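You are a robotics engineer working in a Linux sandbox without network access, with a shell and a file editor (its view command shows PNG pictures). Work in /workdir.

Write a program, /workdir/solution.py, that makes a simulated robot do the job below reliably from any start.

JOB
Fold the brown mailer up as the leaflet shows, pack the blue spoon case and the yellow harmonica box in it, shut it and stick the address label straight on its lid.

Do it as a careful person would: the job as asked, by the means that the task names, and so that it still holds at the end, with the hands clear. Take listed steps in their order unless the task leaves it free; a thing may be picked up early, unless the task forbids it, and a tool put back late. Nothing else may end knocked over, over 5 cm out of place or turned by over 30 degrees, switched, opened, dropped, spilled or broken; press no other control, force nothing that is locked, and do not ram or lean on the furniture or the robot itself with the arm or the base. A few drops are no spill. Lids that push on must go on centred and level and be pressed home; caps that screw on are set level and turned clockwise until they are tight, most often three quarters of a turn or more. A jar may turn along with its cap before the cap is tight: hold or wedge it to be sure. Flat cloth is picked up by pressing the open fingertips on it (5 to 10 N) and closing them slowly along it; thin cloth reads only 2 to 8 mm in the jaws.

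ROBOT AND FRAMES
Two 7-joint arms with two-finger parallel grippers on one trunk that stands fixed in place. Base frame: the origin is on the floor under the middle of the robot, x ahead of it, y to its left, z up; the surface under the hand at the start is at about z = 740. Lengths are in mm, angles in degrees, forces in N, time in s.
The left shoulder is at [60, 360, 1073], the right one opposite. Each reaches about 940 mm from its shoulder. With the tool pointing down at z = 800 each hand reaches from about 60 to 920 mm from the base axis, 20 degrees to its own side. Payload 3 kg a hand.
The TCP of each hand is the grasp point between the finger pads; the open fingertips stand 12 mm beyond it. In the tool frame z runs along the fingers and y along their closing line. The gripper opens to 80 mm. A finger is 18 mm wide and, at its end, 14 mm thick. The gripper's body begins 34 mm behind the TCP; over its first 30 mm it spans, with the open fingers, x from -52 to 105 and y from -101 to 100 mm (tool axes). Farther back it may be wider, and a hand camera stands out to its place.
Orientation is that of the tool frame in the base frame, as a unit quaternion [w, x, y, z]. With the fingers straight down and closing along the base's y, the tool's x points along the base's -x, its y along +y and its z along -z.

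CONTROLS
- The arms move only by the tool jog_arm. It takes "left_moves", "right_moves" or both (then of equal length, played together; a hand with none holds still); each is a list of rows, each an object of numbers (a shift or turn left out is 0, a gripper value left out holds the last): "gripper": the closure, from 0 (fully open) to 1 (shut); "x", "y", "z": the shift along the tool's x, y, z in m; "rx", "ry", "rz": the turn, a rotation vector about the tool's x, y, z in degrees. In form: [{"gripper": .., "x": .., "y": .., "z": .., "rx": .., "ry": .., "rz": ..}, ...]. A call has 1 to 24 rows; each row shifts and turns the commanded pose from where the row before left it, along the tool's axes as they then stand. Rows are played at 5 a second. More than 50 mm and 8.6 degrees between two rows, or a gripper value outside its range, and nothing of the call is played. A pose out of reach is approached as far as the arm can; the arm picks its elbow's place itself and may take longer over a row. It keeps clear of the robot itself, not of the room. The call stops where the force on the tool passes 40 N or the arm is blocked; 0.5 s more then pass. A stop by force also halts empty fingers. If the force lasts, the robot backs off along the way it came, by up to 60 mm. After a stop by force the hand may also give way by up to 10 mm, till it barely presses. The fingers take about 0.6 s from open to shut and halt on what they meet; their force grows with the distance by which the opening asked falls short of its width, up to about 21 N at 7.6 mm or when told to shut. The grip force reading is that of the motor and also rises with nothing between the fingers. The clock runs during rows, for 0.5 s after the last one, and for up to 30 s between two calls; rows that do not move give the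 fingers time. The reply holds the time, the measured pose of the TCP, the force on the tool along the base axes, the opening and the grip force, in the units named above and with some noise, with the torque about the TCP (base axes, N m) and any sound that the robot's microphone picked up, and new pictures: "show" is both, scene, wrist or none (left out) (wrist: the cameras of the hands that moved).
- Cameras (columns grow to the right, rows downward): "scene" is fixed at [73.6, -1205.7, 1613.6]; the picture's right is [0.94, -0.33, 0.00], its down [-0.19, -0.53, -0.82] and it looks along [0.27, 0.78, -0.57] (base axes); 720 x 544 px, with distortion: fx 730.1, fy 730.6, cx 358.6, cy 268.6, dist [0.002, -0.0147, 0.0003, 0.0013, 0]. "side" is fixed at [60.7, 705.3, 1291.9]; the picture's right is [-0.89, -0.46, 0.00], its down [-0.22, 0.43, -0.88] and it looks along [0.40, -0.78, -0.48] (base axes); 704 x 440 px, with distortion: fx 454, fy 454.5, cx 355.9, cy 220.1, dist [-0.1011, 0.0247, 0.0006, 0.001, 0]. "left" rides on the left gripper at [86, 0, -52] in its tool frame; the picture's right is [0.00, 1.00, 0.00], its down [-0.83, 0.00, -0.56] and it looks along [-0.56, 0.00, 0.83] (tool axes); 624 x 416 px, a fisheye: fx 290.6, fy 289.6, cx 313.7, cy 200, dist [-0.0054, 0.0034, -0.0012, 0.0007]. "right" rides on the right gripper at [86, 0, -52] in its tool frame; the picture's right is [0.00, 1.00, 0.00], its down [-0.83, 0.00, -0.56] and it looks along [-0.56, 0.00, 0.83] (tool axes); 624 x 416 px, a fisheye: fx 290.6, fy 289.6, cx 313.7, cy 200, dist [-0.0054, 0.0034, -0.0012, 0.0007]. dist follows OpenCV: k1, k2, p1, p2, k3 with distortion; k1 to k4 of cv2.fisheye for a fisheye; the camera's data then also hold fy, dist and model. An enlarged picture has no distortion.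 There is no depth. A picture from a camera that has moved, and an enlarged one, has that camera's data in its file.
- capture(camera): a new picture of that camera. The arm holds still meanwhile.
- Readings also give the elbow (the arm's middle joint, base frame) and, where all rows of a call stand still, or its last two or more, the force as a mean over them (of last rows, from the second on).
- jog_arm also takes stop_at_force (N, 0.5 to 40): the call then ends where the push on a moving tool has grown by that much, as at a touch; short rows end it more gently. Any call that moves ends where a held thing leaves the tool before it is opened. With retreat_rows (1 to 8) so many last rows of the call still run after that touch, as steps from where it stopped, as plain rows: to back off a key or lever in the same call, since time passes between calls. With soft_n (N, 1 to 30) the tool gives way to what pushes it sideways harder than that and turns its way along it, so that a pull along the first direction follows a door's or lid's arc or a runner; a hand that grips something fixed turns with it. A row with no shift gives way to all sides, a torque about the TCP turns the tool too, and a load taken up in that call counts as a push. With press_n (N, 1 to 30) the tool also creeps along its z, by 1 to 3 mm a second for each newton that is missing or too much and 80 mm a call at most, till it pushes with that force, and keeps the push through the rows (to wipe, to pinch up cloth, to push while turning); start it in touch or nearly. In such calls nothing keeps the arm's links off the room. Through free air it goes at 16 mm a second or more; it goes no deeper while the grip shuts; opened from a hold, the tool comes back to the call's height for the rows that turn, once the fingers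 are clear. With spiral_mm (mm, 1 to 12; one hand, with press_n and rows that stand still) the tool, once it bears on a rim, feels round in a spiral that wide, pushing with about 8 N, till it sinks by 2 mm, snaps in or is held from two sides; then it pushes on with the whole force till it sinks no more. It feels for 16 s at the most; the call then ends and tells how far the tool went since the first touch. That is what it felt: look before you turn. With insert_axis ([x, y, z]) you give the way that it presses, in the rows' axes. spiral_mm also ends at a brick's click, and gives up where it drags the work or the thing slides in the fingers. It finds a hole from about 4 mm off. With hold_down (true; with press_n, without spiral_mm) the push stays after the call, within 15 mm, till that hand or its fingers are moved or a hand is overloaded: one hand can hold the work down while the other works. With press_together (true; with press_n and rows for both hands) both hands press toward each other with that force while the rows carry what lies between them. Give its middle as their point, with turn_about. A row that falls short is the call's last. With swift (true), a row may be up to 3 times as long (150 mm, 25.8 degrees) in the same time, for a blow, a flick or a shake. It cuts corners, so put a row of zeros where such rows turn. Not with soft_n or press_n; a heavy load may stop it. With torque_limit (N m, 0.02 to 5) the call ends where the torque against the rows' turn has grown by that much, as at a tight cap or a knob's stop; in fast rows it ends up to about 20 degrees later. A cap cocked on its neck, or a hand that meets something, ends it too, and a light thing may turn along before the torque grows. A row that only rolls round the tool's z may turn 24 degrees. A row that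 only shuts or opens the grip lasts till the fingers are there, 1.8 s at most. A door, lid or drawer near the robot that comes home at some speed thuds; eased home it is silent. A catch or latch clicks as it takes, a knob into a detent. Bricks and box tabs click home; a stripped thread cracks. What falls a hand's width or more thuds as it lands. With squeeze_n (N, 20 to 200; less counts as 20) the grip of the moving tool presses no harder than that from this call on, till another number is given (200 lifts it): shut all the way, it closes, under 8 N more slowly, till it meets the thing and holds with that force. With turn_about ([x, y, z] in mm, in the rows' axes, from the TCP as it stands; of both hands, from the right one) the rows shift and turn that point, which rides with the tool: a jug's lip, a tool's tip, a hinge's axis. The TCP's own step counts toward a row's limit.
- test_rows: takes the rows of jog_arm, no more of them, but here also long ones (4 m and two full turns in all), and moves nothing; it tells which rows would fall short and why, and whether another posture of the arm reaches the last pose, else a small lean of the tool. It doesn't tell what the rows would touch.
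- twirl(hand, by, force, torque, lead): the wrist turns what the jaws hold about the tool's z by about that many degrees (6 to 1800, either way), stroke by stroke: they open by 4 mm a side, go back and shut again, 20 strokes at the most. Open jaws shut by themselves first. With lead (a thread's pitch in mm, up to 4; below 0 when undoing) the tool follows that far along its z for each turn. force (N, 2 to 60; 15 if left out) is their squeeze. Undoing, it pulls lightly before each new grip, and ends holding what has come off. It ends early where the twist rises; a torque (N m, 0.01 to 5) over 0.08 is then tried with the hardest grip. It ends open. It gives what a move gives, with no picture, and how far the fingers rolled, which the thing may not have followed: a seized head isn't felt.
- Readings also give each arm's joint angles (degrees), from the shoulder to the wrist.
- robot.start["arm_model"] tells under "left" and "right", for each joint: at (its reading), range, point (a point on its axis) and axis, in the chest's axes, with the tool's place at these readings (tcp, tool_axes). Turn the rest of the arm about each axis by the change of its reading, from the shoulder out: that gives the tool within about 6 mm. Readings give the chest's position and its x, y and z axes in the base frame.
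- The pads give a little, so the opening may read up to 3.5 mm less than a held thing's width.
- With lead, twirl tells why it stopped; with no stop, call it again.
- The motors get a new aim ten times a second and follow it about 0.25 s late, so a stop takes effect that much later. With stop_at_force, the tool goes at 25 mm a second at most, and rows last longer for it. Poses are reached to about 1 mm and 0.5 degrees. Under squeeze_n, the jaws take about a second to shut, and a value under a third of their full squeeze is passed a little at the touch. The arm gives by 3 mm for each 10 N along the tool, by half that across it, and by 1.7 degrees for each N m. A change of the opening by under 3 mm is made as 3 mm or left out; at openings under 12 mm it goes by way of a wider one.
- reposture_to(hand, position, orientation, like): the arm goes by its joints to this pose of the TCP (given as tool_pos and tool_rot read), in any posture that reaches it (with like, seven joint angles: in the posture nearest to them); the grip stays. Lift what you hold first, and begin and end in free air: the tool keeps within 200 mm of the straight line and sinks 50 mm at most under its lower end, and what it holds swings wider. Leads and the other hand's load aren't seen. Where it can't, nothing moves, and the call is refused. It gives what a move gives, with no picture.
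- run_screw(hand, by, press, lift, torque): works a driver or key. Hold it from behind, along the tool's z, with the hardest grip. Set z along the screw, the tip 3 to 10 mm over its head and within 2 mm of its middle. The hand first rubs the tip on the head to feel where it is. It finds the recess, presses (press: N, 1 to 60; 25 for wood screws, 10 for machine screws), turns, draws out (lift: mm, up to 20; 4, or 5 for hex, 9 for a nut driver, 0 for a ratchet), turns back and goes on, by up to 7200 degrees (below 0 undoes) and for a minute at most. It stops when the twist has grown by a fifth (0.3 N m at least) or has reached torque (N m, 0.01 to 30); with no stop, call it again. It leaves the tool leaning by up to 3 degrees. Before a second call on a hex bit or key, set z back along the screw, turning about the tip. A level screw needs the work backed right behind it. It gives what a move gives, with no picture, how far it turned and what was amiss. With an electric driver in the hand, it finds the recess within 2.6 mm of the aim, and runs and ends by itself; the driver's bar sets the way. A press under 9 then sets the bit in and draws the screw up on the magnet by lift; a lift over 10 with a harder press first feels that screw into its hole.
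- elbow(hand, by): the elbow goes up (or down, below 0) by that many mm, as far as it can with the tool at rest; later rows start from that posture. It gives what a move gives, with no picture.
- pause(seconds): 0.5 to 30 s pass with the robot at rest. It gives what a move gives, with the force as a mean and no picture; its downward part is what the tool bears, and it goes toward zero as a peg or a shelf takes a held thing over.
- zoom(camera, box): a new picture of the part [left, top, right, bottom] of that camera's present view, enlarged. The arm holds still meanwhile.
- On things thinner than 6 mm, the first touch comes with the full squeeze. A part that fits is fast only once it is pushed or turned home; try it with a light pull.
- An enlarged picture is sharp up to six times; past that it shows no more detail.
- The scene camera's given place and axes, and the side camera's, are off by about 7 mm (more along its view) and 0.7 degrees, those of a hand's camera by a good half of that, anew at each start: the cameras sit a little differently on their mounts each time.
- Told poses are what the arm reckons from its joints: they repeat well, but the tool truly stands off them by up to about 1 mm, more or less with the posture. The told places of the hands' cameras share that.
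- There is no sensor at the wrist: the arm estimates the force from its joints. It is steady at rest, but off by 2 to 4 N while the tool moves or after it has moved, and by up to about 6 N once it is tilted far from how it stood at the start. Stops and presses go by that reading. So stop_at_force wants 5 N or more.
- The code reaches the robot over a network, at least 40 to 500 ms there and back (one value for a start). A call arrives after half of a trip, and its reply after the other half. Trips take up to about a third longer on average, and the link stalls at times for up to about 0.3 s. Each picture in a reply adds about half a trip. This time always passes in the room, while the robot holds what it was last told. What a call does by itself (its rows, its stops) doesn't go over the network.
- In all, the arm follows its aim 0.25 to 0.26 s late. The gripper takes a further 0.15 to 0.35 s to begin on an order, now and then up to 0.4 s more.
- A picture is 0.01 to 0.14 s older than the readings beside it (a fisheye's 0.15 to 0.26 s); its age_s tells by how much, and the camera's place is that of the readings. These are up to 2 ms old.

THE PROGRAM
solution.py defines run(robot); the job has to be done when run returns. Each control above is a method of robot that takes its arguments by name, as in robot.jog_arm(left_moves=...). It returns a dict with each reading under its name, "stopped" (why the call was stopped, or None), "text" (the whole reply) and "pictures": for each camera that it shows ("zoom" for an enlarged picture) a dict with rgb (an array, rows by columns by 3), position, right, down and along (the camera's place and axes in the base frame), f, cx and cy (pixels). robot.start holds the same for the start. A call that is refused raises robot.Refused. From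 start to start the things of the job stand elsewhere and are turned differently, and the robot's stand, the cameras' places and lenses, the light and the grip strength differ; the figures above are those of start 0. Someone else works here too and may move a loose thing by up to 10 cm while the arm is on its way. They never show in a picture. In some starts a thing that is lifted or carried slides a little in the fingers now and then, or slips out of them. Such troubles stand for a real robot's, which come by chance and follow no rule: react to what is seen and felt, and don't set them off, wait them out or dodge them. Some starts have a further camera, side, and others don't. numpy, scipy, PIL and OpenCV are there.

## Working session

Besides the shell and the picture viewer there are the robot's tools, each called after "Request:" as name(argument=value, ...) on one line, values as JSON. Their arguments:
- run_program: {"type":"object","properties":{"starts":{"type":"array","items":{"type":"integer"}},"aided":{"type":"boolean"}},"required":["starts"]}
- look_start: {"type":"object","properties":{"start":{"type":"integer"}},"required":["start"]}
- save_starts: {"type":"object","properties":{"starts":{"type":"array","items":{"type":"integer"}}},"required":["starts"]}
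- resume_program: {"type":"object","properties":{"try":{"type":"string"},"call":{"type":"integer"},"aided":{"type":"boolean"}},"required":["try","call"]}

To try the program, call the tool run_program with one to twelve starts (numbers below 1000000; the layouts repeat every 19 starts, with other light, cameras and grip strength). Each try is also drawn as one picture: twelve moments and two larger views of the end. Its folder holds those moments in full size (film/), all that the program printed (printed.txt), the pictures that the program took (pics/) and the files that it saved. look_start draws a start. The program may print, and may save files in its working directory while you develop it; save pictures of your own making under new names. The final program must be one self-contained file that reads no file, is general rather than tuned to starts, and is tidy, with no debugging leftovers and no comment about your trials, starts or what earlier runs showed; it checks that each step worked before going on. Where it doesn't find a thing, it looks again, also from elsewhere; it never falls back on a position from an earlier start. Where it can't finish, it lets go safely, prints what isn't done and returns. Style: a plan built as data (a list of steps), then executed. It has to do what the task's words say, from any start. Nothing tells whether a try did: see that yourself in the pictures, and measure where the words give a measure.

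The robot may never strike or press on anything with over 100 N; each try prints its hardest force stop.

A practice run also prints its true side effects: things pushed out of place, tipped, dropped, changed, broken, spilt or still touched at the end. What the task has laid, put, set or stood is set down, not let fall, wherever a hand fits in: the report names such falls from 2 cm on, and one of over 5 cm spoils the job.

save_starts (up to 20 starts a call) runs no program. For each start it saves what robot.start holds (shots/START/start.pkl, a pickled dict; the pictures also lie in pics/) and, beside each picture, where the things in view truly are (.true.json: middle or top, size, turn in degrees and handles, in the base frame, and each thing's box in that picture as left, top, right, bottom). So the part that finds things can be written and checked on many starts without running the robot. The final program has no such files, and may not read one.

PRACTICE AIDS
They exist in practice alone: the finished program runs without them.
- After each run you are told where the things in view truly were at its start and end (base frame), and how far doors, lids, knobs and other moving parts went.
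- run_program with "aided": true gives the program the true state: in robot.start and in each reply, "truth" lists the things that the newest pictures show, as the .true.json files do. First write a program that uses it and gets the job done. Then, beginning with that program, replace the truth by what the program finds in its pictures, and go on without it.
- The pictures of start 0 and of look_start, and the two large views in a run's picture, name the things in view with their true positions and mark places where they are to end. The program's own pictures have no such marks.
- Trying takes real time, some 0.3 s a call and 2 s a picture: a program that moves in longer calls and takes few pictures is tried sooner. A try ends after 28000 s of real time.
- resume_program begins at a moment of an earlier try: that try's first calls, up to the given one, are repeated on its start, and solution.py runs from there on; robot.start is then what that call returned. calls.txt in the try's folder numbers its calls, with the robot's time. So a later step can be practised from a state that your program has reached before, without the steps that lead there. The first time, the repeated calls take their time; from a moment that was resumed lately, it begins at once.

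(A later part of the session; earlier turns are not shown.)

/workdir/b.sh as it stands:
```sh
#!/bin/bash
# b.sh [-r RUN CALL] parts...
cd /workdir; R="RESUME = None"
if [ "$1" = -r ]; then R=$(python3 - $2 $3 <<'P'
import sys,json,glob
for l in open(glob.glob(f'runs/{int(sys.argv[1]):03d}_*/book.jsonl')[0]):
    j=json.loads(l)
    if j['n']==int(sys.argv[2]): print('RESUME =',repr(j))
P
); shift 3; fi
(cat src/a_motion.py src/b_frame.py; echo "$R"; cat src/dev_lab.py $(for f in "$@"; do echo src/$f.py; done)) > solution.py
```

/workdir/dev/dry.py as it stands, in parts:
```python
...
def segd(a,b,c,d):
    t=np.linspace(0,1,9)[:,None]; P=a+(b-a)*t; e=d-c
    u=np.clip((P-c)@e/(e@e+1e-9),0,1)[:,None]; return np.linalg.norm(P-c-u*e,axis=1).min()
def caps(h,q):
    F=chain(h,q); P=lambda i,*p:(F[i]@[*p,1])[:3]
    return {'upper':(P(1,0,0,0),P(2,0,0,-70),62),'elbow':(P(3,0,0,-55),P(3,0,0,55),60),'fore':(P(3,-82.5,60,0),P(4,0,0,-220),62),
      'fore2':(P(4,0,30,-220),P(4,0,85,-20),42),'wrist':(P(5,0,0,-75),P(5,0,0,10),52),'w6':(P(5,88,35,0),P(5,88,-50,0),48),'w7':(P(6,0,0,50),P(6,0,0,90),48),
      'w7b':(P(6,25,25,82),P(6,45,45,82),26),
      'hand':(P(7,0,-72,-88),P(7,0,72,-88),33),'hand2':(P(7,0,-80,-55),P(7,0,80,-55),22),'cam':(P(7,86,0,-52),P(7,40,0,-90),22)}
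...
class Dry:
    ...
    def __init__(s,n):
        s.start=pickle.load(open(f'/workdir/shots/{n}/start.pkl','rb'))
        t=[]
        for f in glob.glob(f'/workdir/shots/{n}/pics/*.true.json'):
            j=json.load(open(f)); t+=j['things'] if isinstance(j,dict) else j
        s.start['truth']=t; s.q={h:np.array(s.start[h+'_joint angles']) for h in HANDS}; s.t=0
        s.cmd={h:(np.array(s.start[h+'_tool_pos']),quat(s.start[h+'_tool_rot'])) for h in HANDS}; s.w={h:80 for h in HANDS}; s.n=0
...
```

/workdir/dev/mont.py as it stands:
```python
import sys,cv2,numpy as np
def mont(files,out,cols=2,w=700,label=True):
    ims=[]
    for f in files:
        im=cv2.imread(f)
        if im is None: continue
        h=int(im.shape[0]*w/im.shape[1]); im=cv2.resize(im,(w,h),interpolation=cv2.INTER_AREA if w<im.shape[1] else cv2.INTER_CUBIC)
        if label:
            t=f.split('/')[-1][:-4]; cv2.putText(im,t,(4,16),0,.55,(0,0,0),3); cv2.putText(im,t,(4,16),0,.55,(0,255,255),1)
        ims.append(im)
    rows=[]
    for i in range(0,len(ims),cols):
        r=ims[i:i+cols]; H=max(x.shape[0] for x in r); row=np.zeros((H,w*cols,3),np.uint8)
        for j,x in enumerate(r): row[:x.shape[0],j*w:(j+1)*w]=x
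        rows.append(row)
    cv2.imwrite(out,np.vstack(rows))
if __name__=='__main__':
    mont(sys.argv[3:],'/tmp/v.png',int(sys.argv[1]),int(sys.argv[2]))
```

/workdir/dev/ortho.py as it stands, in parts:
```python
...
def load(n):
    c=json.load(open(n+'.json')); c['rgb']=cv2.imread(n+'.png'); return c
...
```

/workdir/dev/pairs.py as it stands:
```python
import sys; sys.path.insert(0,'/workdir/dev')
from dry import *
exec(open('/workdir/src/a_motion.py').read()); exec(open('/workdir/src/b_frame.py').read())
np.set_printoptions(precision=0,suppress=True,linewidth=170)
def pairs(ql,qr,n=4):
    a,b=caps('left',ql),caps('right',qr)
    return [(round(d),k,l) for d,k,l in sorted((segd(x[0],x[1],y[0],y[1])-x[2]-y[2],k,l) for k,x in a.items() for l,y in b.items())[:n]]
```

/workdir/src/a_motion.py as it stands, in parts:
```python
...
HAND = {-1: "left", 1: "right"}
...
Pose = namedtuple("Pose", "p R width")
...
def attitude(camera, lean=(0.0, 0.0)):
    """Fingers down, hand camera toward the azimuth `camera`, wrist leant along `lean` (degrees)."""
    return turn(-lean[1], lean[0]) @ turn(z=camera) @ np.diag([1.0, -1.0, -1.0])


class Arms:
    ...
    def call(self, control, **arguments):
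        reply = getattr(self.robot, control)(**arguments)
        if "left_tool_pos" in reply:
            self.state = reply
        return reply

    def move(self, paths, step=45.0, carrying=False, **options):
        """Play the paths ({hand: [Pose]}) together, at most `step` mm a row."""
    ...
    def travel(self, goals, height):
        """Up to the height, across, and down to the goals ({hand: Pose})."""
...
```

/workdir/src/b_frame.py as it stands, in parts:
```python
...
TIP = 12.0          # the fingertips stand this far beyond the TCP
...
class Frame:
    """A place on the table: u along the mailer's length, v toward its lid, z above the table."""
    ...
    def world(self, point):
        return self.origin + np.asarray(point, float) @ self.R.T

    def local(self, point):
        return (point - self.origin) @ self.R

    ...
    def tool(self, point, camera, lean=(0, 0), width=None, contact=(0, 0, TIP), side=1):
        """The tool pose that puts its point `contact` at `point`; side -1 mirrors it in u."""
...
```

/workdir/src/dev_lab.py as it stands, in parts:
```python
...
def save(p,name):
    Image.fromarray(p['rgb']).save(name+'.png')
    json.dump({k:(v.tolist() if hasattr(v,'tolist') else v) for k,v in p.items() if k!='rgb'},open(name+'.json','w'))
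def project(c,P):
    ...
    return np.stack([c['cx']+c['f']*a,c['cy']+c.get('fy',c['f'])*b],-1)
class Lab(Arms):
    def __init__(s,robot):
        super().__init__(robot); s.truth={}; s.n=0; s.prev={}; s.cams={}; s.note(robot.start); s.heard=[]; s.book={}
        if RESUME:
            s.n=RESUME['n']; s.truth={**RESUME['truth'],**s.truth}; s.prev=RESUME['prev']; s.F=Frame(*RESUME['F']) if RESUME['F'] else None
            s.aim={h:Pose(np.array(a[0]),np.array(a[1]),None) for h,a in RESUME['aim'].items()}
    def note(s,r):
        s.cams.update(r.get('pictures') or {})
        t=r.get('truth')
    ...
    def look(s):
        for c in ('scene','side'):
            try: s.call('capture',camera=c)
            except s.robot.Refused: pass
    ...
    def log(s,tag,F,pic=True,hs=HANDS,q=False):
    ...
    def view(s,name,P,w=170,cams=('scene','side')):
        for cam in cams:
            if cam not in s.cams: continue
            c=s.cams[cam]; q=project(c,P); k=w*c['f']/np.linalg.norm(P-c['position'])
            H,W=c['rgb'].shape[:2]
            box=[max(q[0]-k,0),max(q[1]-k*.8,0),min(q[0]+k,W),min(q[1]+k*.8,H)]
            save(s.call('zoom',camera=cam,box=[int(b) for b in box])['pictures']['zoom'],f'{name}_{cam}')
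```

```bash
cd /workdir; d=runs/065_start10; python3 dev/mont.py 3 520 $d/h?.png $d/lab_*.png /tmp/leaf.png
```

```text
[ WARN:0@0.040] global loadsave.cpp:275 findDecoder imread_('runs/065_start10/lab_*.png'): can't open/read file: check file path/integrity
```

View /tmp/v.png

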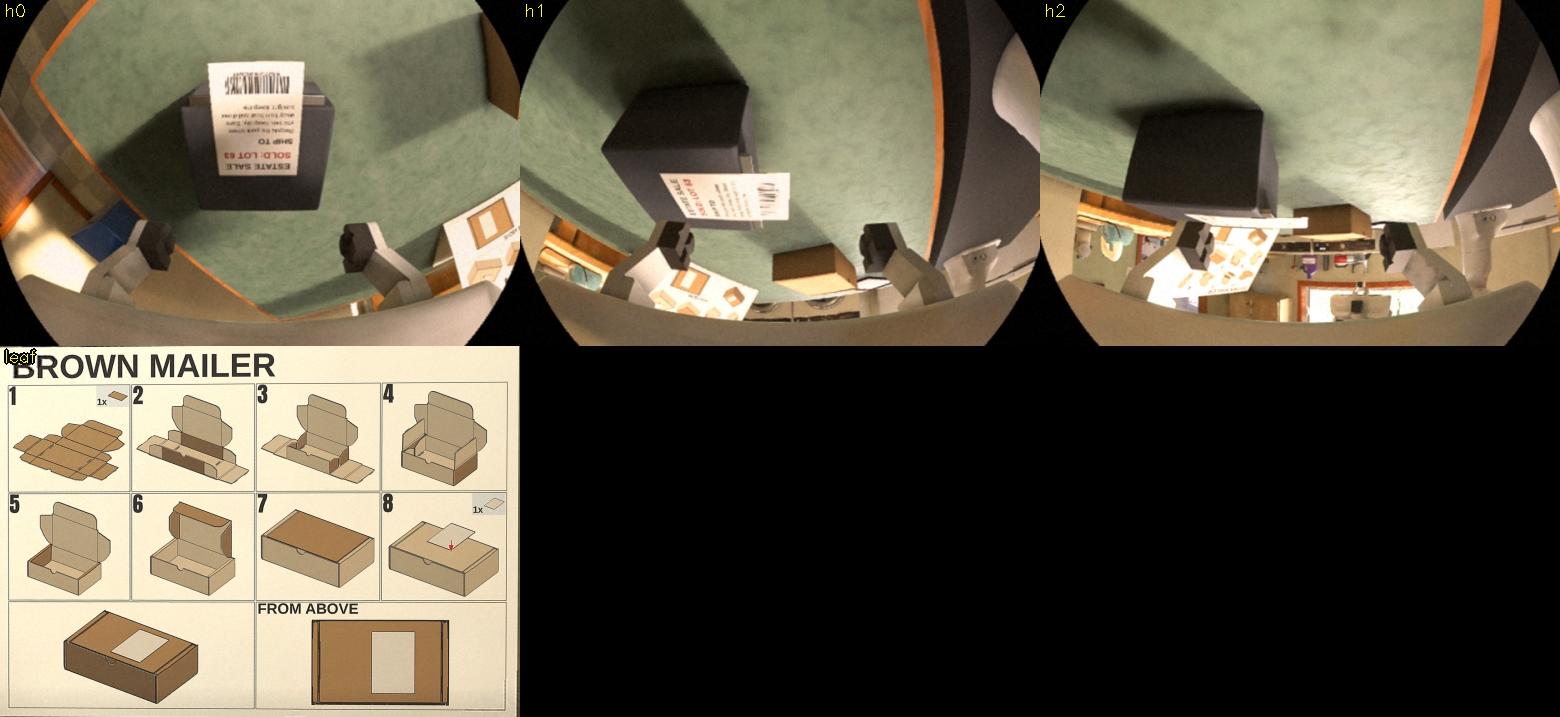

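```bash
cd /workdir; cat dev/ortho.py | head -40; python3 - <<'E'
import json,cv2,numpy as np,sys
src=open('src/dev_lab.py').read(); exec(open('src/a_motion.py').read()); exec(open('src/b_frame.py').read()); exec(src[:src.index('class Lab')])
A=Frame(398,-409,-118); out=[]
for n in ('h0','h1'):
    c=json.load(open(f'runs/065_start10/{n}.json')); im=cv2.imread(f'runs/065_start10/{n}.png')
    u,v=np.meshgrid(np.arange(-80,80,.25),np.arange(110,-70,-.25)); P=A.world(np.stack([u,v,np.full_like(u,75)],-1))
    q=project(c,P).astype(np.float32); o=cv2.remap(im,q[...,0],q[...,1],cv2.INTER_CUBIC)
    for k in range(-60,110,10): cv2.line(o,(0,(110-k)*4),(20,(110-k)*4),(0,255,255)); cv2.putText(o,str(k),(22,(110-k)*4+4),0,.4,(0,255,255))
    for k in range(-70,80,10): cv2.line(o,((80+k)*4,700),((80+k)*4,720),(0,255,255))
    out.append(o)
cv2.imwrite('/tmp/v.png',np.hstack(out))
E
```

```text
import sys; sys.path.insert(0,'/workdir/dev')
from base import *
def load(n):
    c=json.load(open(n+'.json')); c['rgb']=cv2.imread(n+'.png'); return c
def ortho(c,ctr,yaw,z,u0,u1,v0,v1,s):
    U,V=np.meshgrid(np.arange(u0,u1,1/s),np.arange(v1,v0,-1/s))
    P=np.stack([U,V,0*U],-1)@rot([0,0,1],yaw).T+[ctr[0],ctr[1],z]
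    q=project(c,P).astype(np.float32)
    return cv2.remap(c['rgb'],q[...,0],q[...,1],cv2.INTER_CUBIC)
def grid(im,u0,u1,v0,v1,s,st=20):
    for u in range(int(math.ceil(u0/st))*st,u1,st):
        x=int((u-u0)*s); cv2.line(im,(x,0),(x,12),(0,255,255)); cv2.putText(im,str(u),(x-12,26),0,.4,(0,255,255))
        for v in range(int(math.ceil(v0/st))*st,v1,st): cv2.circle(im,(x,int((v1-v)*s)),1,(255,0,0),-1)
    for v in range(int(math.ceil(v0/st))*st,v1,st):
        y=int((v1-v)*s); cv2.line(im,(0,y),(12,y),(0,255,255)); cv2.putText(im,str(v),(14,y+4),0,.4,(0,255,255))
    return im
if __name__=='__main__':
    R='runs/003_start0/'
    a=(-20,240,-140,320,3)
    ims=[grid(ortho(load(R+n),[456,-198],-41,742.8,*a),*a) for n in ('top1','top3')]
    cv2.imwrite('/tmp/v.png',np.hstack(ims))
```

View /tmp/v.png

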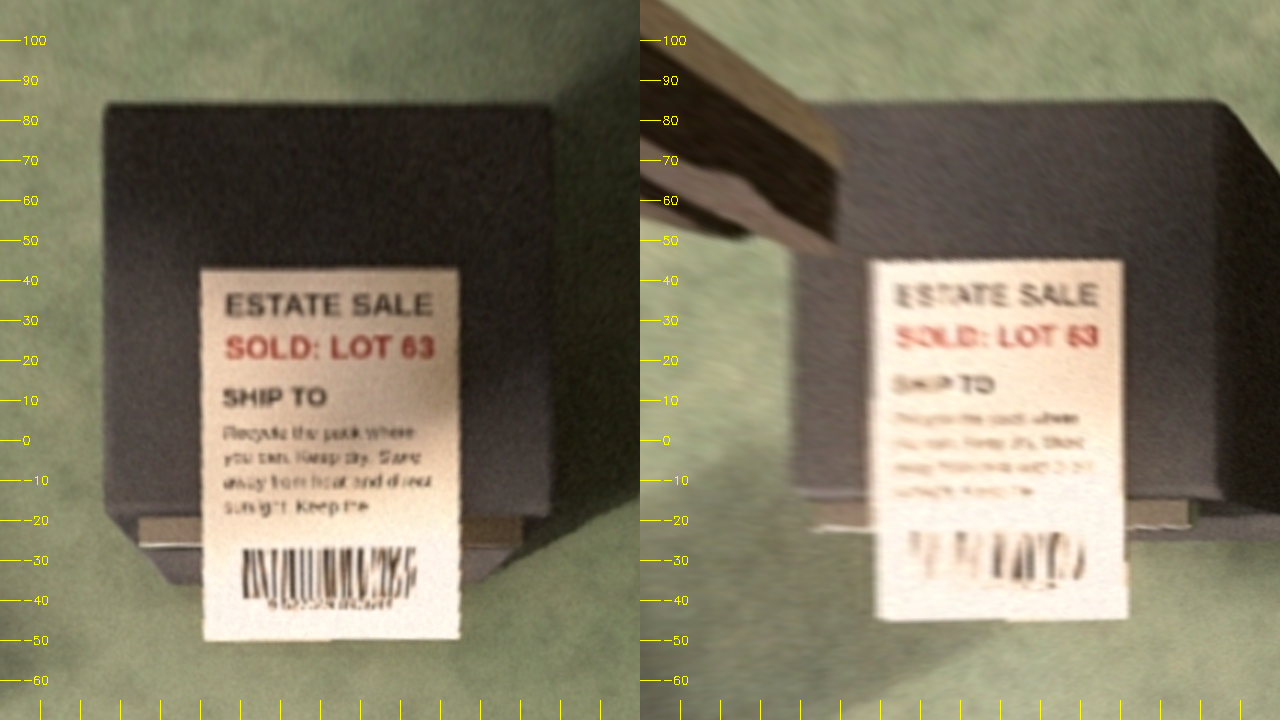

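View /workdir/runs/065_start10/film.png

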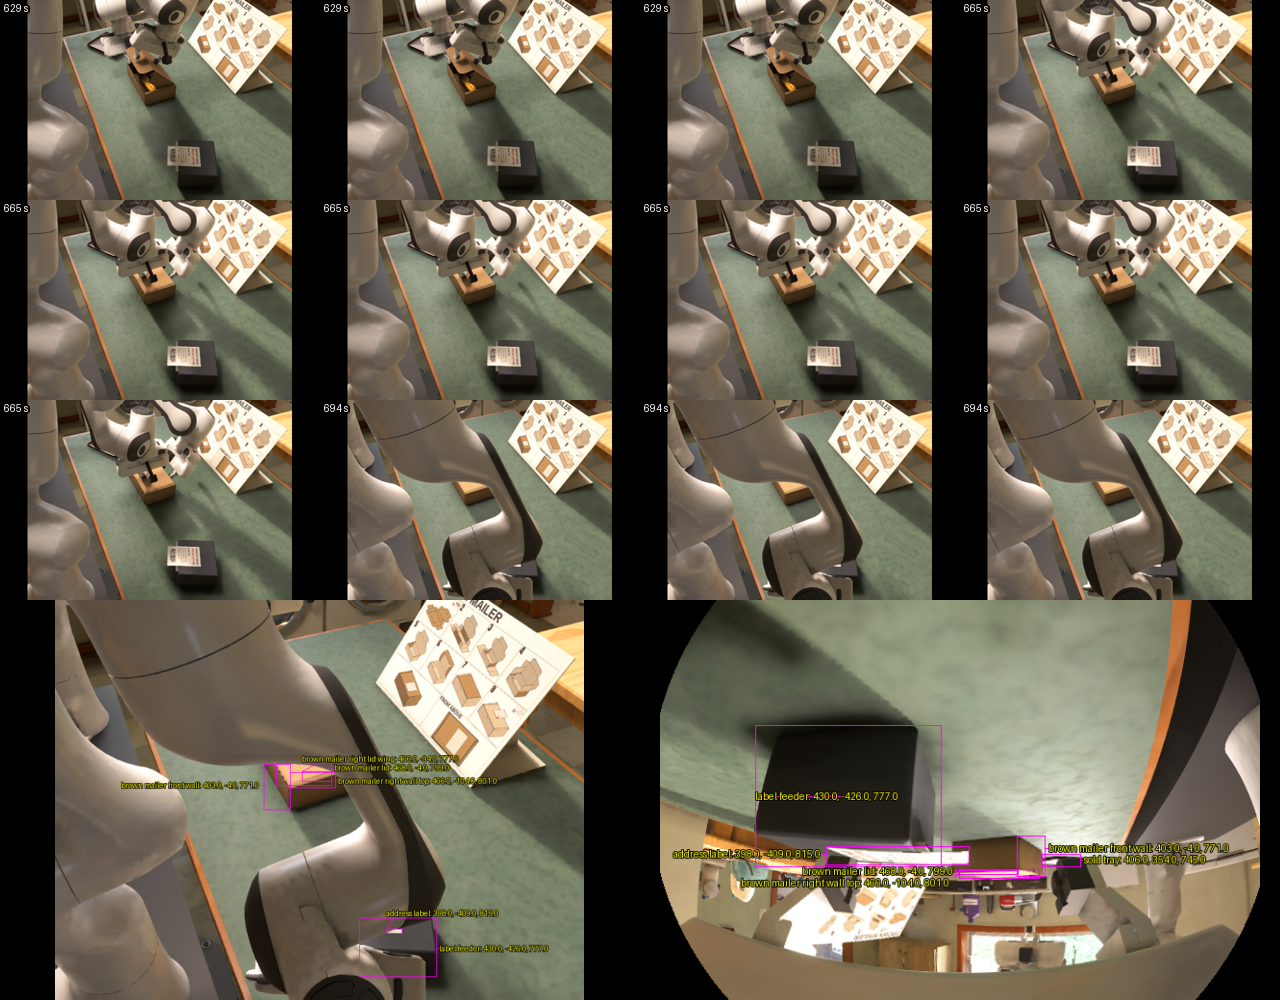

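```bash
cd /workdir; cat > src/t8.py <<'E'
def snap(g, A, name, P=(0, -10, 75)):
    g.look(); g.view(name, A.world(P), 110, ('scene',)); save(g.call('capture', camera='right')['pictures']['right'], name + '_r')
    t = g.truth['address label']; print('   label', A.local(np.array(t['centre'])), t['yaw'], t['tilt'], t['size'], t['foot_top_z'])
def run(robot):
    g = Lab(robot); F = Frame(467, -4, -90)
    g.travel({'left': F.tool((220, 0, 200), 0, (0, 0), 0, side=-1)}, 950)
    A = Frame(398, -409, -118)
    P = lambda u, z, w, lean=50: A.tool((u, -37, z), -90, (-lean, 0), w, (0, -w / 2, TIP))
    print(A.local(P(-20, 75.5, 30).p))
    g.travel({'right': P(-60, 110, 30)}, 930); g.log('near', A, 0, q=True)
    g.move({'right': [P(-45, 82, 30), P(-19, 77, 30)]}, step=8); g.log('at', A, 0, q=True); snap(g, A, 'a')
    g.move({'right': [P(-19, 77, w) for w in (24, 18, 12, 6, 0)]}); g.log('pinch', A, 0); snap(g, A, 'b')
    g.move({'right': [P(-19, 95, 0)]}, step=2); g.log('up20', A, 0); snap(g, A, 'c')
    g.move({'right': [P(-19, 125, 0)]}, step=3); g.log('up50', A, 0); snap(g, A, 'd')
    g.move({'right': [P(-19, 170, 0)]}, step=5); g.log('up95', A, 0); snap(g, A, 'e', (0, -10, 130))
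E
./b.sh -r 64 424 t8
```

```text
(no output)
```

Request:
resume_program(try="064_start10", call=424, aided=true)

```text
start 10: the program ran to its end; ended at 709 s after 27 calls; force stops 0; side effects: sold label is still touched; picture: runs/066_start10/film.png
truly, at the start (base frame, mm): brown mailer middle [423.0, 22.0, 741.0], turned -108.0 degrees; blue spoon case middle [384.0, 392.0, 756.0], turned -146.0 degrees; brown mailer inside top [426.0, 20.0, 743.0], turned -108.0 degrees; yellow harmonica box middle [429.0, 317.0, 757.0], turned -153.0 degrees; address label middle [398.0, -409.0, 815.0], turned -118.0 degrees; sold tray middle [406.0, 354.0, 745.0], turned -149.0 degrees; mailer leaflet middle [856.0, -1.0, 873.0], turned -94.0 degrees; brown mailer tuck flap middle [683.0, -63.0, 741.0], turned to -0.0 degrees (shut 90.0, open 0.0); brown mailer right lid wing middle [566.0, -144.0, 741.0], turned to 0.0 degrees (shut 90.0, open 0.0); brown mailer left inner wall middle [484.0, 210.0, 741.0], turned to 0.0 degrees (shut 90.0, open 0.0); brown mailer lid middle [599.0, -35.0, 741.0], turned to 0.0 degrees (shut 90.0, open 0.0); brown mailer left wall top middle [474.0, 179.0, 741.0], turned to 0.0 degrees (shut 90.0, open 0.0); brown mailer left outer wall middle [463.0, 148.0, 741.0], turned to 0.0 degrees (shut 90.0, open 0.0); brown mailer left front ear middle [374.0, 172.0, 741.0], turned to -0.0 degrees (shut 90.0, open 0.0); brown mailer right back ear middle [471.0, -129.0, 741.0], turned to 0.0 degrees (shut 90.0, open 0.0); brown mailer back wall middle [512.0, -7.0, 741.0], turned to -0.0 degrees (shut 90.0, open 0.0)
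truly, at the end (base frame, mm): brown mailer middle [467.0, -4.0, 741.0], turned -90.0 degrees; address label middle [402.0, -403.0, 892.0], turned -116.0 degrees; label feeder middle [430.0, -426.0, 777.0], turned -118.0 degrees; brown mailer left wall top middle [468.0, 96.0, 801.0], turned to 89.4 degrees (shut 90.0, open 0.0); brown mailer left outer wall middle [468.0, 99.0, 771.0], turned to 89.5 degrees (shut 90.0, open 0.0); sold tray middle [406.0, 354.0, 745.0], turned -149.0 degrees; brown mailer lid middle [468.0, -4.0, 799.0], turned to 91.0 degrees (shut 90.0, open 0.0); brown mailer tuck flap middle [406.0, -4.0, 772.0], turned to 88.6 degrees (shut 90.0, open 0.0); brown mailer front wall middle [403.0, -4.0, 771.0], turned to 90.3 degrees (shut 90.0, open 0.0); brown mailer back wall middle [531.0, -5.0, 771.0], turned to 90.1 degrees (shut 90.0, open 0.0); brown mailer right wall top middle [466.0, -104.0, 801.0], turned to 79.6 degrees (shut 90.0, open 0.0); brown mailer right outer wall middle [466.0, -108.0, 771.0], turned to 89.6 degrees (shut 90.0, open 0.0); brown mailer right inner wall middle [466.0, -101.0, 773.0], turned to 99.6 degrees (shut 90.0, open 0.0); brown mailer right lid wing middle [466.0, -94.0, 777.0], turned to 95.3 degrees (shut 90.0, open 0.0); brown mailer right back ear middle [501.0, -105.0, 770.0], turned to 89.6 degrees (shut 90.0, open 0.0)
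truly, parts that move: brown mailer tuck flap turns from 90 (shut) to 0 (open) degrees: -0 at the start, -0 to 88.6 on the way, 88.6 at the end; brown mailer right lid wing turns from 90 (shut) to 0 (open) degrees: 0 at the start, 0 to 95.3 on the way, 95.3 at the end; brown mailer left inner wall turns from 90 (shut) to 0 (open) degrees: 0 at the start, 0 to 89.9 on the way, 89.9 at the end; brown mailer lid turns from 90 (shut) to 0 (open) degrees: 0 at the start, 0 to 91 on the way, 91 at the end; brown mailer left wall top turns from 90 (shut) to 0 (open) degrees: 0 at the start, 0 to 89.4 on the way, 89.4 at the end; brown mailer left outer wall turns from 90 (shut) to 0 (open) degrees: 0 at the start, 0 to 89.5 on the way, 89.5 at the end; brown mailer left front ear turns from 90 (shut) to 0 (open) degrees: -0 at the start, -0 to -0 on the way, -0 at the end; brown mailer right back ear turns from 90 (shut) to 0 (open) degrees: 0 at the start, 0 to 89.6 on the way, 89.6 at the end
[-38.8 -37.   71.7]
[426] near   L[-581.9 -231.7 212.2] F[1 -1 0] w0 q[12 -9  8 148  2 40 -72] R[-81.2 -36.6 107.4] F[5 1 1] w30 q[27 15 -6 140 -31 70 72] box[-390 -129  1] -90 0 
[427] at    L[-582. -231.8 212. ] F[1 1 -1] w0 q[12 -9  8 148  2 40 -72] R[-40.1 -36.2 74.2] F[6 0 2] w30 q[28 17 -11 145 -35 62 73] box[-390 -129  1] -90 0 
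   label [ 0.  0. 75.] -118.0 0 [66.0, 95.0, 0.0] [814.0, 816.0]
[432] pinch  L[-582.3 -231.9 211.8] F[0 1 -1] w0 R[-31.6 -36.9 89.7] F[3 -2 14] w1 box[-390 -129  1] -90 0 
   label [ 1.8  0.9 81. ] -118.0 0 [66.0, 95.0, 0.0] [814.0, 828.0]
[437] up20   L[-582.3 -231.7 211.8] F[0 0 -1] w0 R[-30.9 -36.4 103.5] F[5 -1 2] w0 box[-390 -129  1] -90 0 
   label [-0.1  2.2 88. ] -117.0 18 [66.0, 95.0, 0.0] [815.0, 842.0]
[442] up50   L[-582.3 -231.7 211.8] F[0 0 -1] w0 R[-30.5 -36.5 133.7] F[5 -1 1] w0 box[-390 -129  1] -90 0 
   label [ -7.2   0.7 107. ] -116.0 45 [66.0, 95.0, 0.0] [821.0, 873.0]
[447] up95   L[-582.3 -231.7 211.8] F[0 0 -1] w0 R[-30.2 -36.2 178.3] F[5 -1 -1] w0 box[-390 -129  1] -90 0 
   label [ -7.2   0.7 152. ] -116.0 45 [66.0, 95.0, 0.0] [866.0, 918.0]
```

```bash
cd /workdir; d=runs/066_start10; python3 dev/mont.py 4 400 $d/{b,c,d,e}_scene.png $d/{b,c,d,e}_r.png
```

```text
(no output)
```

View /tmp/v.png

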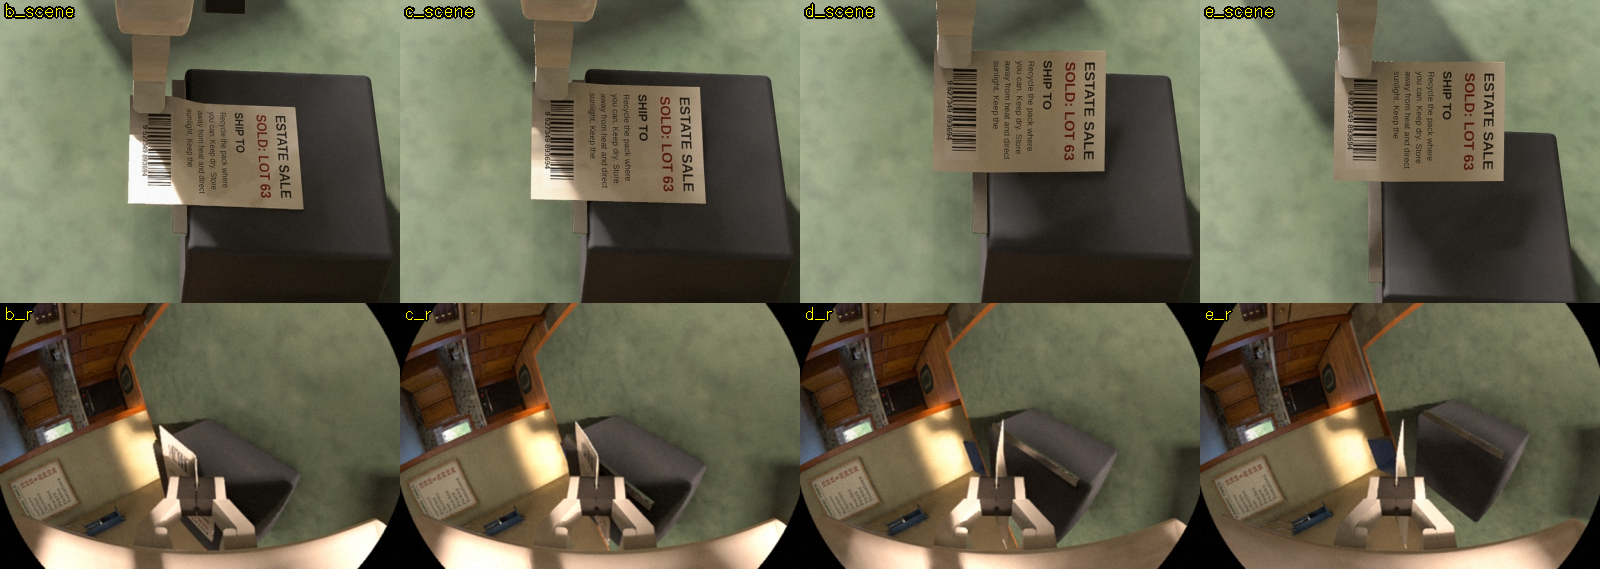

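```bash
cd /workdir; cat dev/kin.py; python3 - <<'E'
import pickle
s=pickle.load(open('/workdir/shots/10/start.pkl','rb'))
m=s['arm_model']['right']
print(m.keys() if hasattr(m,'keys') else m)
for j in m['joints']: print(j)
for n in range(19):
    s=pickle.load(open(f'/workdir/shots/{n}/start.pkl','rb')); print(n,s['chest position'],s['arm_model']['right']['joints'][1]['point'], s['right_tool_pos'], s['left_tool_pos'])
E
```

```text
import sys; sys.path.insert(0,'/workdir/dev')
from base import *
import pickle
MODEL=pickle.load(open('/workdir/shots/6/start.pkl','rb'))['arm_model']
LO,HI=np.array(MODEL['left']['range']).T
def _dh(a,d,al,th):
    ca,sa,ct,st=math.cos(al),math.sin(al),math.cos(th),math.sin(th)
    return np.array([[ct,-st,0,a],[st*ca,ct*ca,-sa,-d*sa],[st*sa,ct*sa,ca,d*ca],[0,0,0,1]])
H=math.pi/2
DH=[(0,333,0),(0,0,-H),(0,316,H),(82.5,0,H),(-82.5,384,-H),(0,0,H),(88,0,H)]
def chain(h,q):
    """frames of the seven links and the tool; q as read"""
    s=-1 if h=='left' else 1
    t=np.radians([s*q[0],q[1],s*q[2],-q[3],s*q[4],180-q[5],s*q[6]+45])
    T=np.eye(4); T[:3,3]=[60,360 if h=='left' else -360,740]; out=[]
    for (a,d,al),th in zip(DH,t): T=T@_dh(a,d,al,th); out.append(T)
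    out.append(T@_dh(0,207,0,-math.pi/4+math.pi))
    return out
def fk(h,q):
    T=chain(h,q)[-1]; return T[:3,3],T[:3,:3]
def jac(h,q):
    F=chain(h,q); p=F[-1][:3,3]; s=-1 if h=='left' else 1
    sg=[s,1,s,-1,s,-1,s]
    J=np.array([np.r_[np.cross(g*T[:3,2],p-T[:3,3]),g*T[:3,2]*200] for T,g in zip(F,sg)]).T
    return J,F
def ik(h,q,P,R,rest=None,n=30,k=.1):
    q=np.array(q,float)
    for i in range(n):
        J,F=jac(h,q); T=F[-1]
        e=np.r_[P-T[:3,3],Rot.from_matrix(R@T[:3,:3].T).as_rotvec()*200]
        if np.linalg.norm(e)<.02 and rest is None: break
        e*=min(1,60/(np.linalg.norm(e)+1e-9))
        free=np.ones(7)
        for _ in range(3):
            Jf=J*free; Ji=Jf.T@np.linalg.inv(Jf@Jf.T+4*np.eye(6))
            dq=np.degrees(Ji@e)
            if rest is not None and i<n-6: dq+=(np.eye(7)-Ji@Jf)@(free*(rest-q))*k
            bad=((q+dq<LO)|(q+dq>HI))&(free>0)
            if not bad.any(): break
            free[bad]=0
        q=np.clip(q+dq,LO,HI)
    p,Rr=fk(h,q)
    return q,np.linalg.norm(P-p)+np.linalg.norm(Rot.from_matrix(R@Rr.T).as_rotvec())*200
if __name__=='__main__':
    st=pickle.load(open('/workdir/shots/6/start.pkl','rb'))
    for h in HANDS:
        q=MODEL[h]['at']; p,R=fk(h,q); print(p,st[h+'_tool_pos'],R,quat(st[h+'_tool_rot']),chain(h,q)[3][:3,3],st[h+'_elbow'])
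dict_keys(['at', 'range', 'point', 'axis', 'slides', 'tcp', 'tool_axes'])Traceback (most recent call last):
  File "<stdin>", line 5, in <module>
KeyError: 'joints'
```

```bash
cd /workdir; cat > dev/lab_ik.py <<'E'
from pairs import *
print(LO,HI)
def own(q):
    c=caps('right',q); base=(np.array([60,-360,760.]),np.array([60,-360,1073.]),85)
    o=[(segd(x[0],x[1],y[0],y[1])-x[2]-y[2]) for k,x in c.items() if k in('wrist','w6','w7','hand','hand2','cam','fore2') for y in (base,c['upper'])]
    tb=min(min(x[0][2],x[1][2])-x[2]-740 for k,x in c.items() if k in('wrist','w6','w7','fore2','fore','elbow'))
    return min(o),tb
for n in range(19):
    T={x['name']:x for f in glob.glob(f'/workdir/shots/{n}/pics/*.true.json') for x in json.load(open(f))['things']}
    t=T['address label']; A=Frame(*t['centre'][:2],t['yaw']); o=f"{n:2d} {np.array(t['centre'][:2])} {t['yaw']:.0f}"
    for side,cam in ((1,-90),(1,90),(-1,-90)):
        P=A.tool((side*19,-37,79),cam,(side*47,0),0)
        q=np.array([0,0,0,140,0,40,0.]) ; st=A.tool((0,-37,200),cam,(0,0),0)
        q[6]=0 if cam==-90 else -170
        q,e=ik('right',q,st.p,st.R,rest=np.array([0,0,0,140,0,40,q[6]]),n=60)
        for f in np.linspace(0,1,6):
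            S=A.tool((side*19*f,-37,200-121*f),cam,(side*47*f,0),0); q,e=ik('right',q,S.p,S.R,n=40)
        o+=f' | {q.round()} e{e:.0f} m{np.minimum(q-LO,HI-q).min():.0f} g{own(q)[0]:.0f}'
    print(o.replace('.','').replace('  ',' ').replace('  ',' '))
E
cd dev; python3 lab_ik.py
```

```text
[-164.  -99. -164.    6. -164.  -33. -209.] [164.  99. 164. 174. 164. 179. 119.]
 0 [ 411 -522] -59 | [ -8 29 -31 124 27 80 -90] e0 m50 g175 | [ 67 -81 -103 122 -47 95 -207] e0 m2 g153 | [ -53 1 33 166 -131 38 76] e0 m8 g66
 1 [ 418 -453] -110 | [ 15 13 -50 155 68 62 -74] e0 m19 g140 | [ 56 -44 -108 161 -2 30 -206] e0 m3 g112 | [-22 13 29 150 -55 62 74] e0 m24 g111
 2 [ 393 -478] -58 | [ -1 25 -34 132 29 76 -89] e0 m42 g168 | [ 67 -72 -106 131 -42 86 -209] e0 m0 g145 | [ 135 2 -146 171 -124 39 78] e0 m3 g34
 3 [ 354 -429] -58 | [ 29 28 -58 143 40 78 -97] e0 m31 g160 | [ 62 -65 -107 143 -40 78 -209] e0 m0 g129 | [ -75 -36 89 172 -117 10 103] e0 m2 g18
 4 [ 430 -492] -96 | [ -4 19 -36 142 53 69 -76] e0 m32 g164 | [ 62 -48 -112 146 -11 48 -209] e0 m0 g136 | [-26 9 25 155 -73 54 70] e0 m19 g97
 5 [ 327 -431] -115 | [ 4 -98 -123 169 -78 77 15] e0 m1 g12 | [ 10 -86 -120 170 -72 65 -168] e0 m4 g17 | [101 -64 -98 158 -78 109 100] e0 m16 g81
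 6 [ 463 -417] -91 | [ 1 17 -29 143 56 65 -72] e0 m31 g163 | [ 74 -47 -112 148 -8 43 -206] e0 m3 g134 | [-13 13 24 150 -67 58 70] e0 m24 g108
 7 [ 451 -449] -122 | [ 13 11 -43 156 81 55 -70] e0 m18 g148 | [ 62 -44 -107 163 16 16 -209] e0 m0 g115 | [-11 19 18 138 -44 67 74] e0 m36 g134
 8 [ 442 -494] -74 | [ -8 26 -29 129 38 76 -81] e0 m45 g174 | [ 71 -60 -112 131 -27 70 -209] e0 m0 g150 | [ -32 6 25 161 -100 45 70] e0 m13 g73
 9 [ 398 -475] -59 | [ -1 25 -33 132 30 76 -89] e0 m42 g168 | [ 68 -71 -107 131 -40 84 -209] e0 m0 g145 | [ -3 -2 -7 170 -122 40 77] e0 m4 g34
10 [ 398 -409] -118 | [-75 3 45 165 76 47 -72] e0 m9 g98 | [ 44 -64 -118 168 -56 27 -165] e0 m6 g44 | [-20 15 34 148 -45 66 79] e0 m26 g119
11 [ 540 -571] -71 | [-28 39 -11 100 29 85 -73] e0 m60 g192 | [ -93 74 69 100 -32 87 -209] e0 m0 g174 | [ 2 17 -20 142 -104 32 63] e0 m32 g121
12 [ 560 -475] -77 | [-21 32 -8 114 38 75 -67] e0 m60 g187 | [ -87 59 61 116 -15 66 -208] e0 m1 g168 | [ 5 17 -6 141 -82 44 60] e0 m33 g123
13 [ 420 -470] -117 | [ 16 13 -52 156 73 61 -73] e0 m18 g141 | [ 54 -43 -107 162 5 25 -208] e0 m1 g112 | [-20 14 24 147 -51 63 74] e0 m27 g119
14 [ 371 -423] -87 | [ 47 -71 -108 154 -45 61 -9] e0 m20 g106 | [ 54 -49 -108 157 -21 49 -207] e0 m2 g111 | [-76 24 85 166 -82 72 79] e0 m8 g45
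15 [ 434 -564] -71 | [-17 31 -27 120 32 81 -85] e0 m54 g181 | [ 68 -72 -108 119 -37 85 -209] e0 m0 g159 | [ -33 6 11 159 -117 39 71] e0 m15 g90
16 [ 396 -412] -74 | [ 10 17 -39 145 44 69 -82] e0 m29 g157 | [ 66 -53 -110 148 -24 58 -209] e0 m0 g127 | [ 96 -59 -96 168 -107 103 69] e0 m6 g28
17 [ 376 -316] -69 | [ 27 12 -43 154 49 64 -79] e0 m20 g126 | [ 72 -51 -108 157 -24 49 -204] e0 m5 g109 | [ 76 2 -43 166 -67 50 73] e0 m8 g49
18 [ 558 -388] -93 | [-14 23 -7 132 57 61 -62] e0 m42 g176 | [ -85 46 61 136 5 39 -207] e0 m2 g156 | [ 10 22 4 132 -56 59 61] e0 m42 g140
```

```bash
cd /workdir; cat > src/s7.py <<'E'
LID = 61.0
def snap(g, A, name, P=(0, -10, 75), hand=None):
    g.look(); g.view(name, A.world(P), 110)
    if hand: save(g.call('capture', camera=hand)['pictures'][hand], name + '_h')
    t = g.truth['address label']; print('   label', A.local(np.array(t['centre'])), {k: v for k, v in t.items() if k not in ('name', 'centre', 'box', 'size')})
def label_grip(A, s, u, z, w, lean=48):
    return A.tool((u, -37, z), -90, (lean, 0), w, (0, w / 2, TIP), s)
def take_label(g, A, s):
    h = HAND[s]; P = lambda *a: label_grip(A, s, *a)
    g.travel({h: P(60, 120, 30)}, 930); g.log('near', A, 0, q=True)
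    g.move({h: [P(45, 84, 30), P(17, 78, 30)]}, step=8); g.log('at', A, 0, q=True)
    g.move({h: [P(17, 78 + (30 - w) * .2, w) for w in (24, 18, 12, 6, 0)]}); g.log('pinch', A, 0)
    g.move({h: [P(10, 110, 0), P(5, 135, 0)]}, step=3); g.move({h: [P(5, 170, 0)]}); g.log('up', A, 0); snap(g, A, 'up', (0, 0, 140))
def stick(g, A, s):
    h, o = HAND[s], HAND[-s]; P = lambda *a: label_grip(A, s, *a)
    Q = lambda u, z: A.tool((-u, 0, LID + z), 0, (33, 0), 40, (9, 0, TIP), -s)
    g.travel({h: P(3, LID + 50, 0)}, 900); g.travel({o: Q(-100, 60)}, 900); g.call('elbow', hand=o, by=200); g.log('over', A, 0, q=True); snap(g, A, 'a', hand=o)
    g.move({h: [P(3, LID + 35, 0), P(10, LID + 27, 0), P(15, LID + 16, 0)]}, step=2); g.log('laid', A, 0); snap(g, A, 'b', hand=o)
    g.move({o: [Q(-27, 20), Q(-27, 4)]}, step=10); g.move({o: [Q(-27, -2.5)]}, step=1.5); g.log('pressed', A, 0, q=True)
    g.move({h: [P(15, LID + 16, 0)._replace(width=6)]}); g.log('open', A, 0); snap(g, A, 'c')
    g.move({h: [P(50, LID + 16, 0)._replace(width=6)]}, step=2); g.log('away', A, 0); snap(g, A, 'd')
    g.move({h: [P(120, LID + 80, 6)], o: [Q(-27, 8), Q(-80, 60)]}, step=15); g.log('clear', A, 0); snap(g, A, 'e', hand=o)
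E
cat > src/t8.py <<'E'
def run(robot):
    g = Lab(robot); F = Frame(467, -4, -90)
    g.travel({'right': Pose(np.array([450, -640, 1100.]), attitude(-135), 80)}, 1000)
    take_label(g, Frame(398, -409, -118), -1)
    stick(g, Frame(*F.world((20, 1, 0))[:2], -90), -1)
E
./b.sh -r 64 424 s7 t8
```

```text
(no output)
```

Request:
resume_program(try="064_start10", call=424, aided=true)

```text
start 10: the program crashed; ended at 716 s after 20 calls; force stops 0; side effects: sold label is still touched; sold box lid is still touched; picture: runs/067_start10/film.png
truly, at the start (base frame, mm): brown mailer middle [423.0, 22.0, 741.0], turned -108.0 degrees; blue spoon case middle [384.0, 392.0, 756.0], turned -146.0 degrees; brown mailer inside top [426.0, 20.0, 743.0], turned -108.0 degrees; yellow harmonica box middle [429.0, 317.0, 757.0], turned -153.0 degrees; address label middle [398.0, -409.0, 815.0], turned -118.0 degrees; sold tray middle [406.0, 354.0, 745.0], turned -149.0 degrees; mailer leaflet middle [856.0, -1.0, 873.0], turned -94.0 degrees; brown mailer tuck flap middle [683.0, -63.0, 741.0], turned to -0.0 degrees (shut 90.0, open 0.0); brown mailer right lid wing middle [566.0, -144.0, 741.0], turned to 0.0 degrees (shut 90.0, open 0.0); brown mailer left inner wall middle [484.0, 210.0, 741.0], turned to 0.0 degrees (shut 90.0, open 0.0); brown mailer lid middle [599.0, -35.0, 741.0], turned to 0.0 degrees (shut 90.0, open 0.0); brown mailer left wall top middle [474.0, 179.0, 741.0], turned to 0.0 degrees (shut 90.0, open 0.0); brown mailer left outer wall middle [463.0, 148.0, 741.0], turned to 0.0 degrees (shut 90.0, open 0.0); brown mailer left front ear middle [374.0, 172.0, 741.0], turned to -0.0 degrees (shut 90.0, open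 0.0); brown mailer right back ear middle [471.0, -129.0, 741.0], turned to 0.0 degrees (shut 90.0, open 0.0); brown mailer back wall middle [512.0, -7.0, 741.0], turned to -0.0 degrees (shut 90.0, open 0.0)
truly, at the end (base frame, mm): brown mailer middle [468.0, 3.0, 741.0], turned -91.0 degrees; address label middle [469.0, -31.0, 820.0], turned -88.0 degrees; brown mailer lid middle [469.0, 3.0, 798.0], turned to 91.5 degrees (shut 90.0, open 0.0); brown mailer front wall middle [404.0, 4.0, 771.0], turned to 89.8 degrees (shut 90.0, open 0.0); brown mailer tuck flap middle [407.0, 4.0, 770.0], turned to 88.0 degrees (shut 90.0, open 0.0); brown mailer right wall top middle [467.0, -97.0, 801.0], turned to 79.6 degrees (shut 90.0, open 0.0); brown mailer right lid wing middle [467.0, -87.0, 776.0], turned to 95.3 degrees (shut 90.0, open 0.0); brown mailer right outer wall middle [467.0, -100.0, 771.0], turned to 89.6 degrees (shut 90.0, open 0.0); brown mailer right inner wall middle [467.0, -93.0, 773.0], turned to 99.6 degrees (shut 90.0, open 0.0); brown mailer right back ear middle [502.0, -97.0, 769.0], turned to 89.6 degrees (shut 90.0, open 0.0); brown mailer back wall middle [532.0, 2.0, 771.0], turned to 90.7 degrees (shut 90.0, open 0.0); brown mailer left wall top middle [470.0, 103.0, 801.0], turned to 89.4 degrees (shut 90.0, open 0.0); brown mailer left lid wing middle [470.0, 93.0, 776.0], turned to 95.5 degrees (shut 90.0, open 0.0); brown mailer left outer wall middle [470.0, 107.0, 771.0], turned to 89.5 degrees (shut 90.0, open 0.0); label feeder middle [430.0, -426.0, 777.0], turned -117.0 degrees; sold tray middle [406.0, 354.0, 745.0], turned -149.0 degrees
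truly, parts that move: brown mailer tuck flap turns from 90 (shut) to 0 (open) degrees: -0 at the start, -0 to 88.6 on the way, 88 at the end; brown mailer right lid wing turns from 90 (shut) to 0 (open) degrees: 0 at the start, 0 to 95.3 on the way, 95.3 at the end; brown mailer left inner wall turns from 90 (shut) to 0 (open) degrees: 0 at the start, 0 to 89.9 on the way, 89.9 at the end; brown mailer lid turns from 90 (shut) to 0 (open) degrees: 0 at the start, 0 to 91.5 on the way, 91.5 at the end; brown mailer left wall top turns from 90 (shut) to 0 (open) degrees: 0 at the start, 0 to 89.4 on the way, 89.4 at the end; brown mailer left outer wall turns from 90 (shut) to 0 (open) degrees: 0 at the start, 0 to 89.5 on the way, 89.5 at the end; brown mailer left front ear turns from 90 (shut) to 0 (open) degrees: -0 at the start, -0 to -0 on the way, -0 at the end; brown mailer right back ear turns from 90 (shut) to 0 (open) degrees: 0 at the start, 0 to 89.6 on the way, 89.6 at the end
[427] near   L[-76. -37.2 118.2] F[3 0 0] w30 q[45 49 18 87 56 36 -19] R[177.6 155.1 361.6] F[3 2 2] w80 q[3 -16 -35 128 -10 66 -73] box[-390 -129  1] -90 0 
[428] at    L[-33.6 -37.  75.9] F[3 1 1] w30 q[49 58 18 78 55 33 -17] R[177.5 155.3 361.5] F[1 0 1] w80 q[3 -16 -35 128 -10 66 -73] box[-390 -129  1] -90 0 
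[429] pinch  L[-24.7 -36.6 93.6] F[1 -1 0] w0 R[177.5 155.3 361.5] F[0 1 0] w80 box[-390 -129  1] -90 0 
[431] up    L[-11.6 -37.4 178.9] F[3 0 -1] w0 R[177.7 155.5 361.3] F[1 1 1] w80 box[-390 -129  1] -90 0 
   label [  6.7   0.2 154. ] {'yaw': -117.0, 'tilt': 47, 'foot_top_z': [867.0, 921.0]}
[438] over   L[-9.9 -38.1 120.2] F[2 -1 2] w0 q[22 17 18 137 101 31 -54] R[97.  0.4 137.8] F[1 2 1] w40 q[49  8 -22 144  71  34 -126] box[-20 -1  1] -90 0 
   label [ 8. -1. 95.] {'yaw': -89.0, 'tilt': 47, 'foot_top_z': [808.0, 862.0]}
Traceback (most recent call last):
  File "solution.py", line 280, in run
    stick(g, Frame(*F.world((20, 1, 0))[:2], -90), -1)
    ~~~~~^^^^^^^^^^^^^^^^^^^^^^^^^^^^^^^^^^^^^^^^^^^^^
  File "solution.py", line 271, in stick
    g.move({h: [P(3, LID + 35, 0), P(10, LID + 27, 0), P(15, LID + 16, 0)]}, step=2); g.log('laid', A, 0); snap(g, A, 'b', hand=o)
    ~~~~~~^^^^^^^^^^^^^^^^^^^^^^^^^^^^^^^^^^^^^^^^^^^^^^^^^^^^^^^^^^^^^^^^^^^^^^^^^^
  File "solution.py", line 100, in move
    raise Trouble(why or "an arm fell short of its pose")
<run_path>.Trouble: an arm fell short of its pose
```

```bash
cd /workdir; d=runs/067_start10; python3 dev/mont.py 3 500 $d/a_*.png $d/film/11*.png; tail -3 $d/calls.txt; tail -1 $d/book.jsonl | python3 -c "
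import json,sys; j=json.load(sys.stdin); print(j['aim'], j['truth']['address label'])"
```

```text
442 710.1 s zoom
443 710.9 s capture
444 716.3 s jog_arm
{'left': [[431.0, -0.08226209427127529, 825.0295672763064], [[-0.9999999999999999, 7.346776379283199e-17, 1.6501129917520935e-16], [-7.346776379283199e-17, 0.6691306063588581, -0.7431448254773942], [-1.6501129917520935e-16, -0.7431448254773942, -0.6691306063588581]]], 'right': [[468.0, -122.9876333086715, 875.9657981304804], [[1.8622227492169336e-16, -1.0000000000000002, -1.20934159356662e-16], [-0.8386705679454242, -2.2204460492503136e-16, 0.5446390350150272], [-0.5446390350150272, 1.8063328933832232e-33, -0.8386705679454242]]]} {'name': 'address label', 'centre': [469.0, -31.0, 820.0], 'size': [66.0, 95.0, 0.0], 'yaw': -88.0, 'tilt': 37, 'foot_top_z': [798.0, 841.0]}
```

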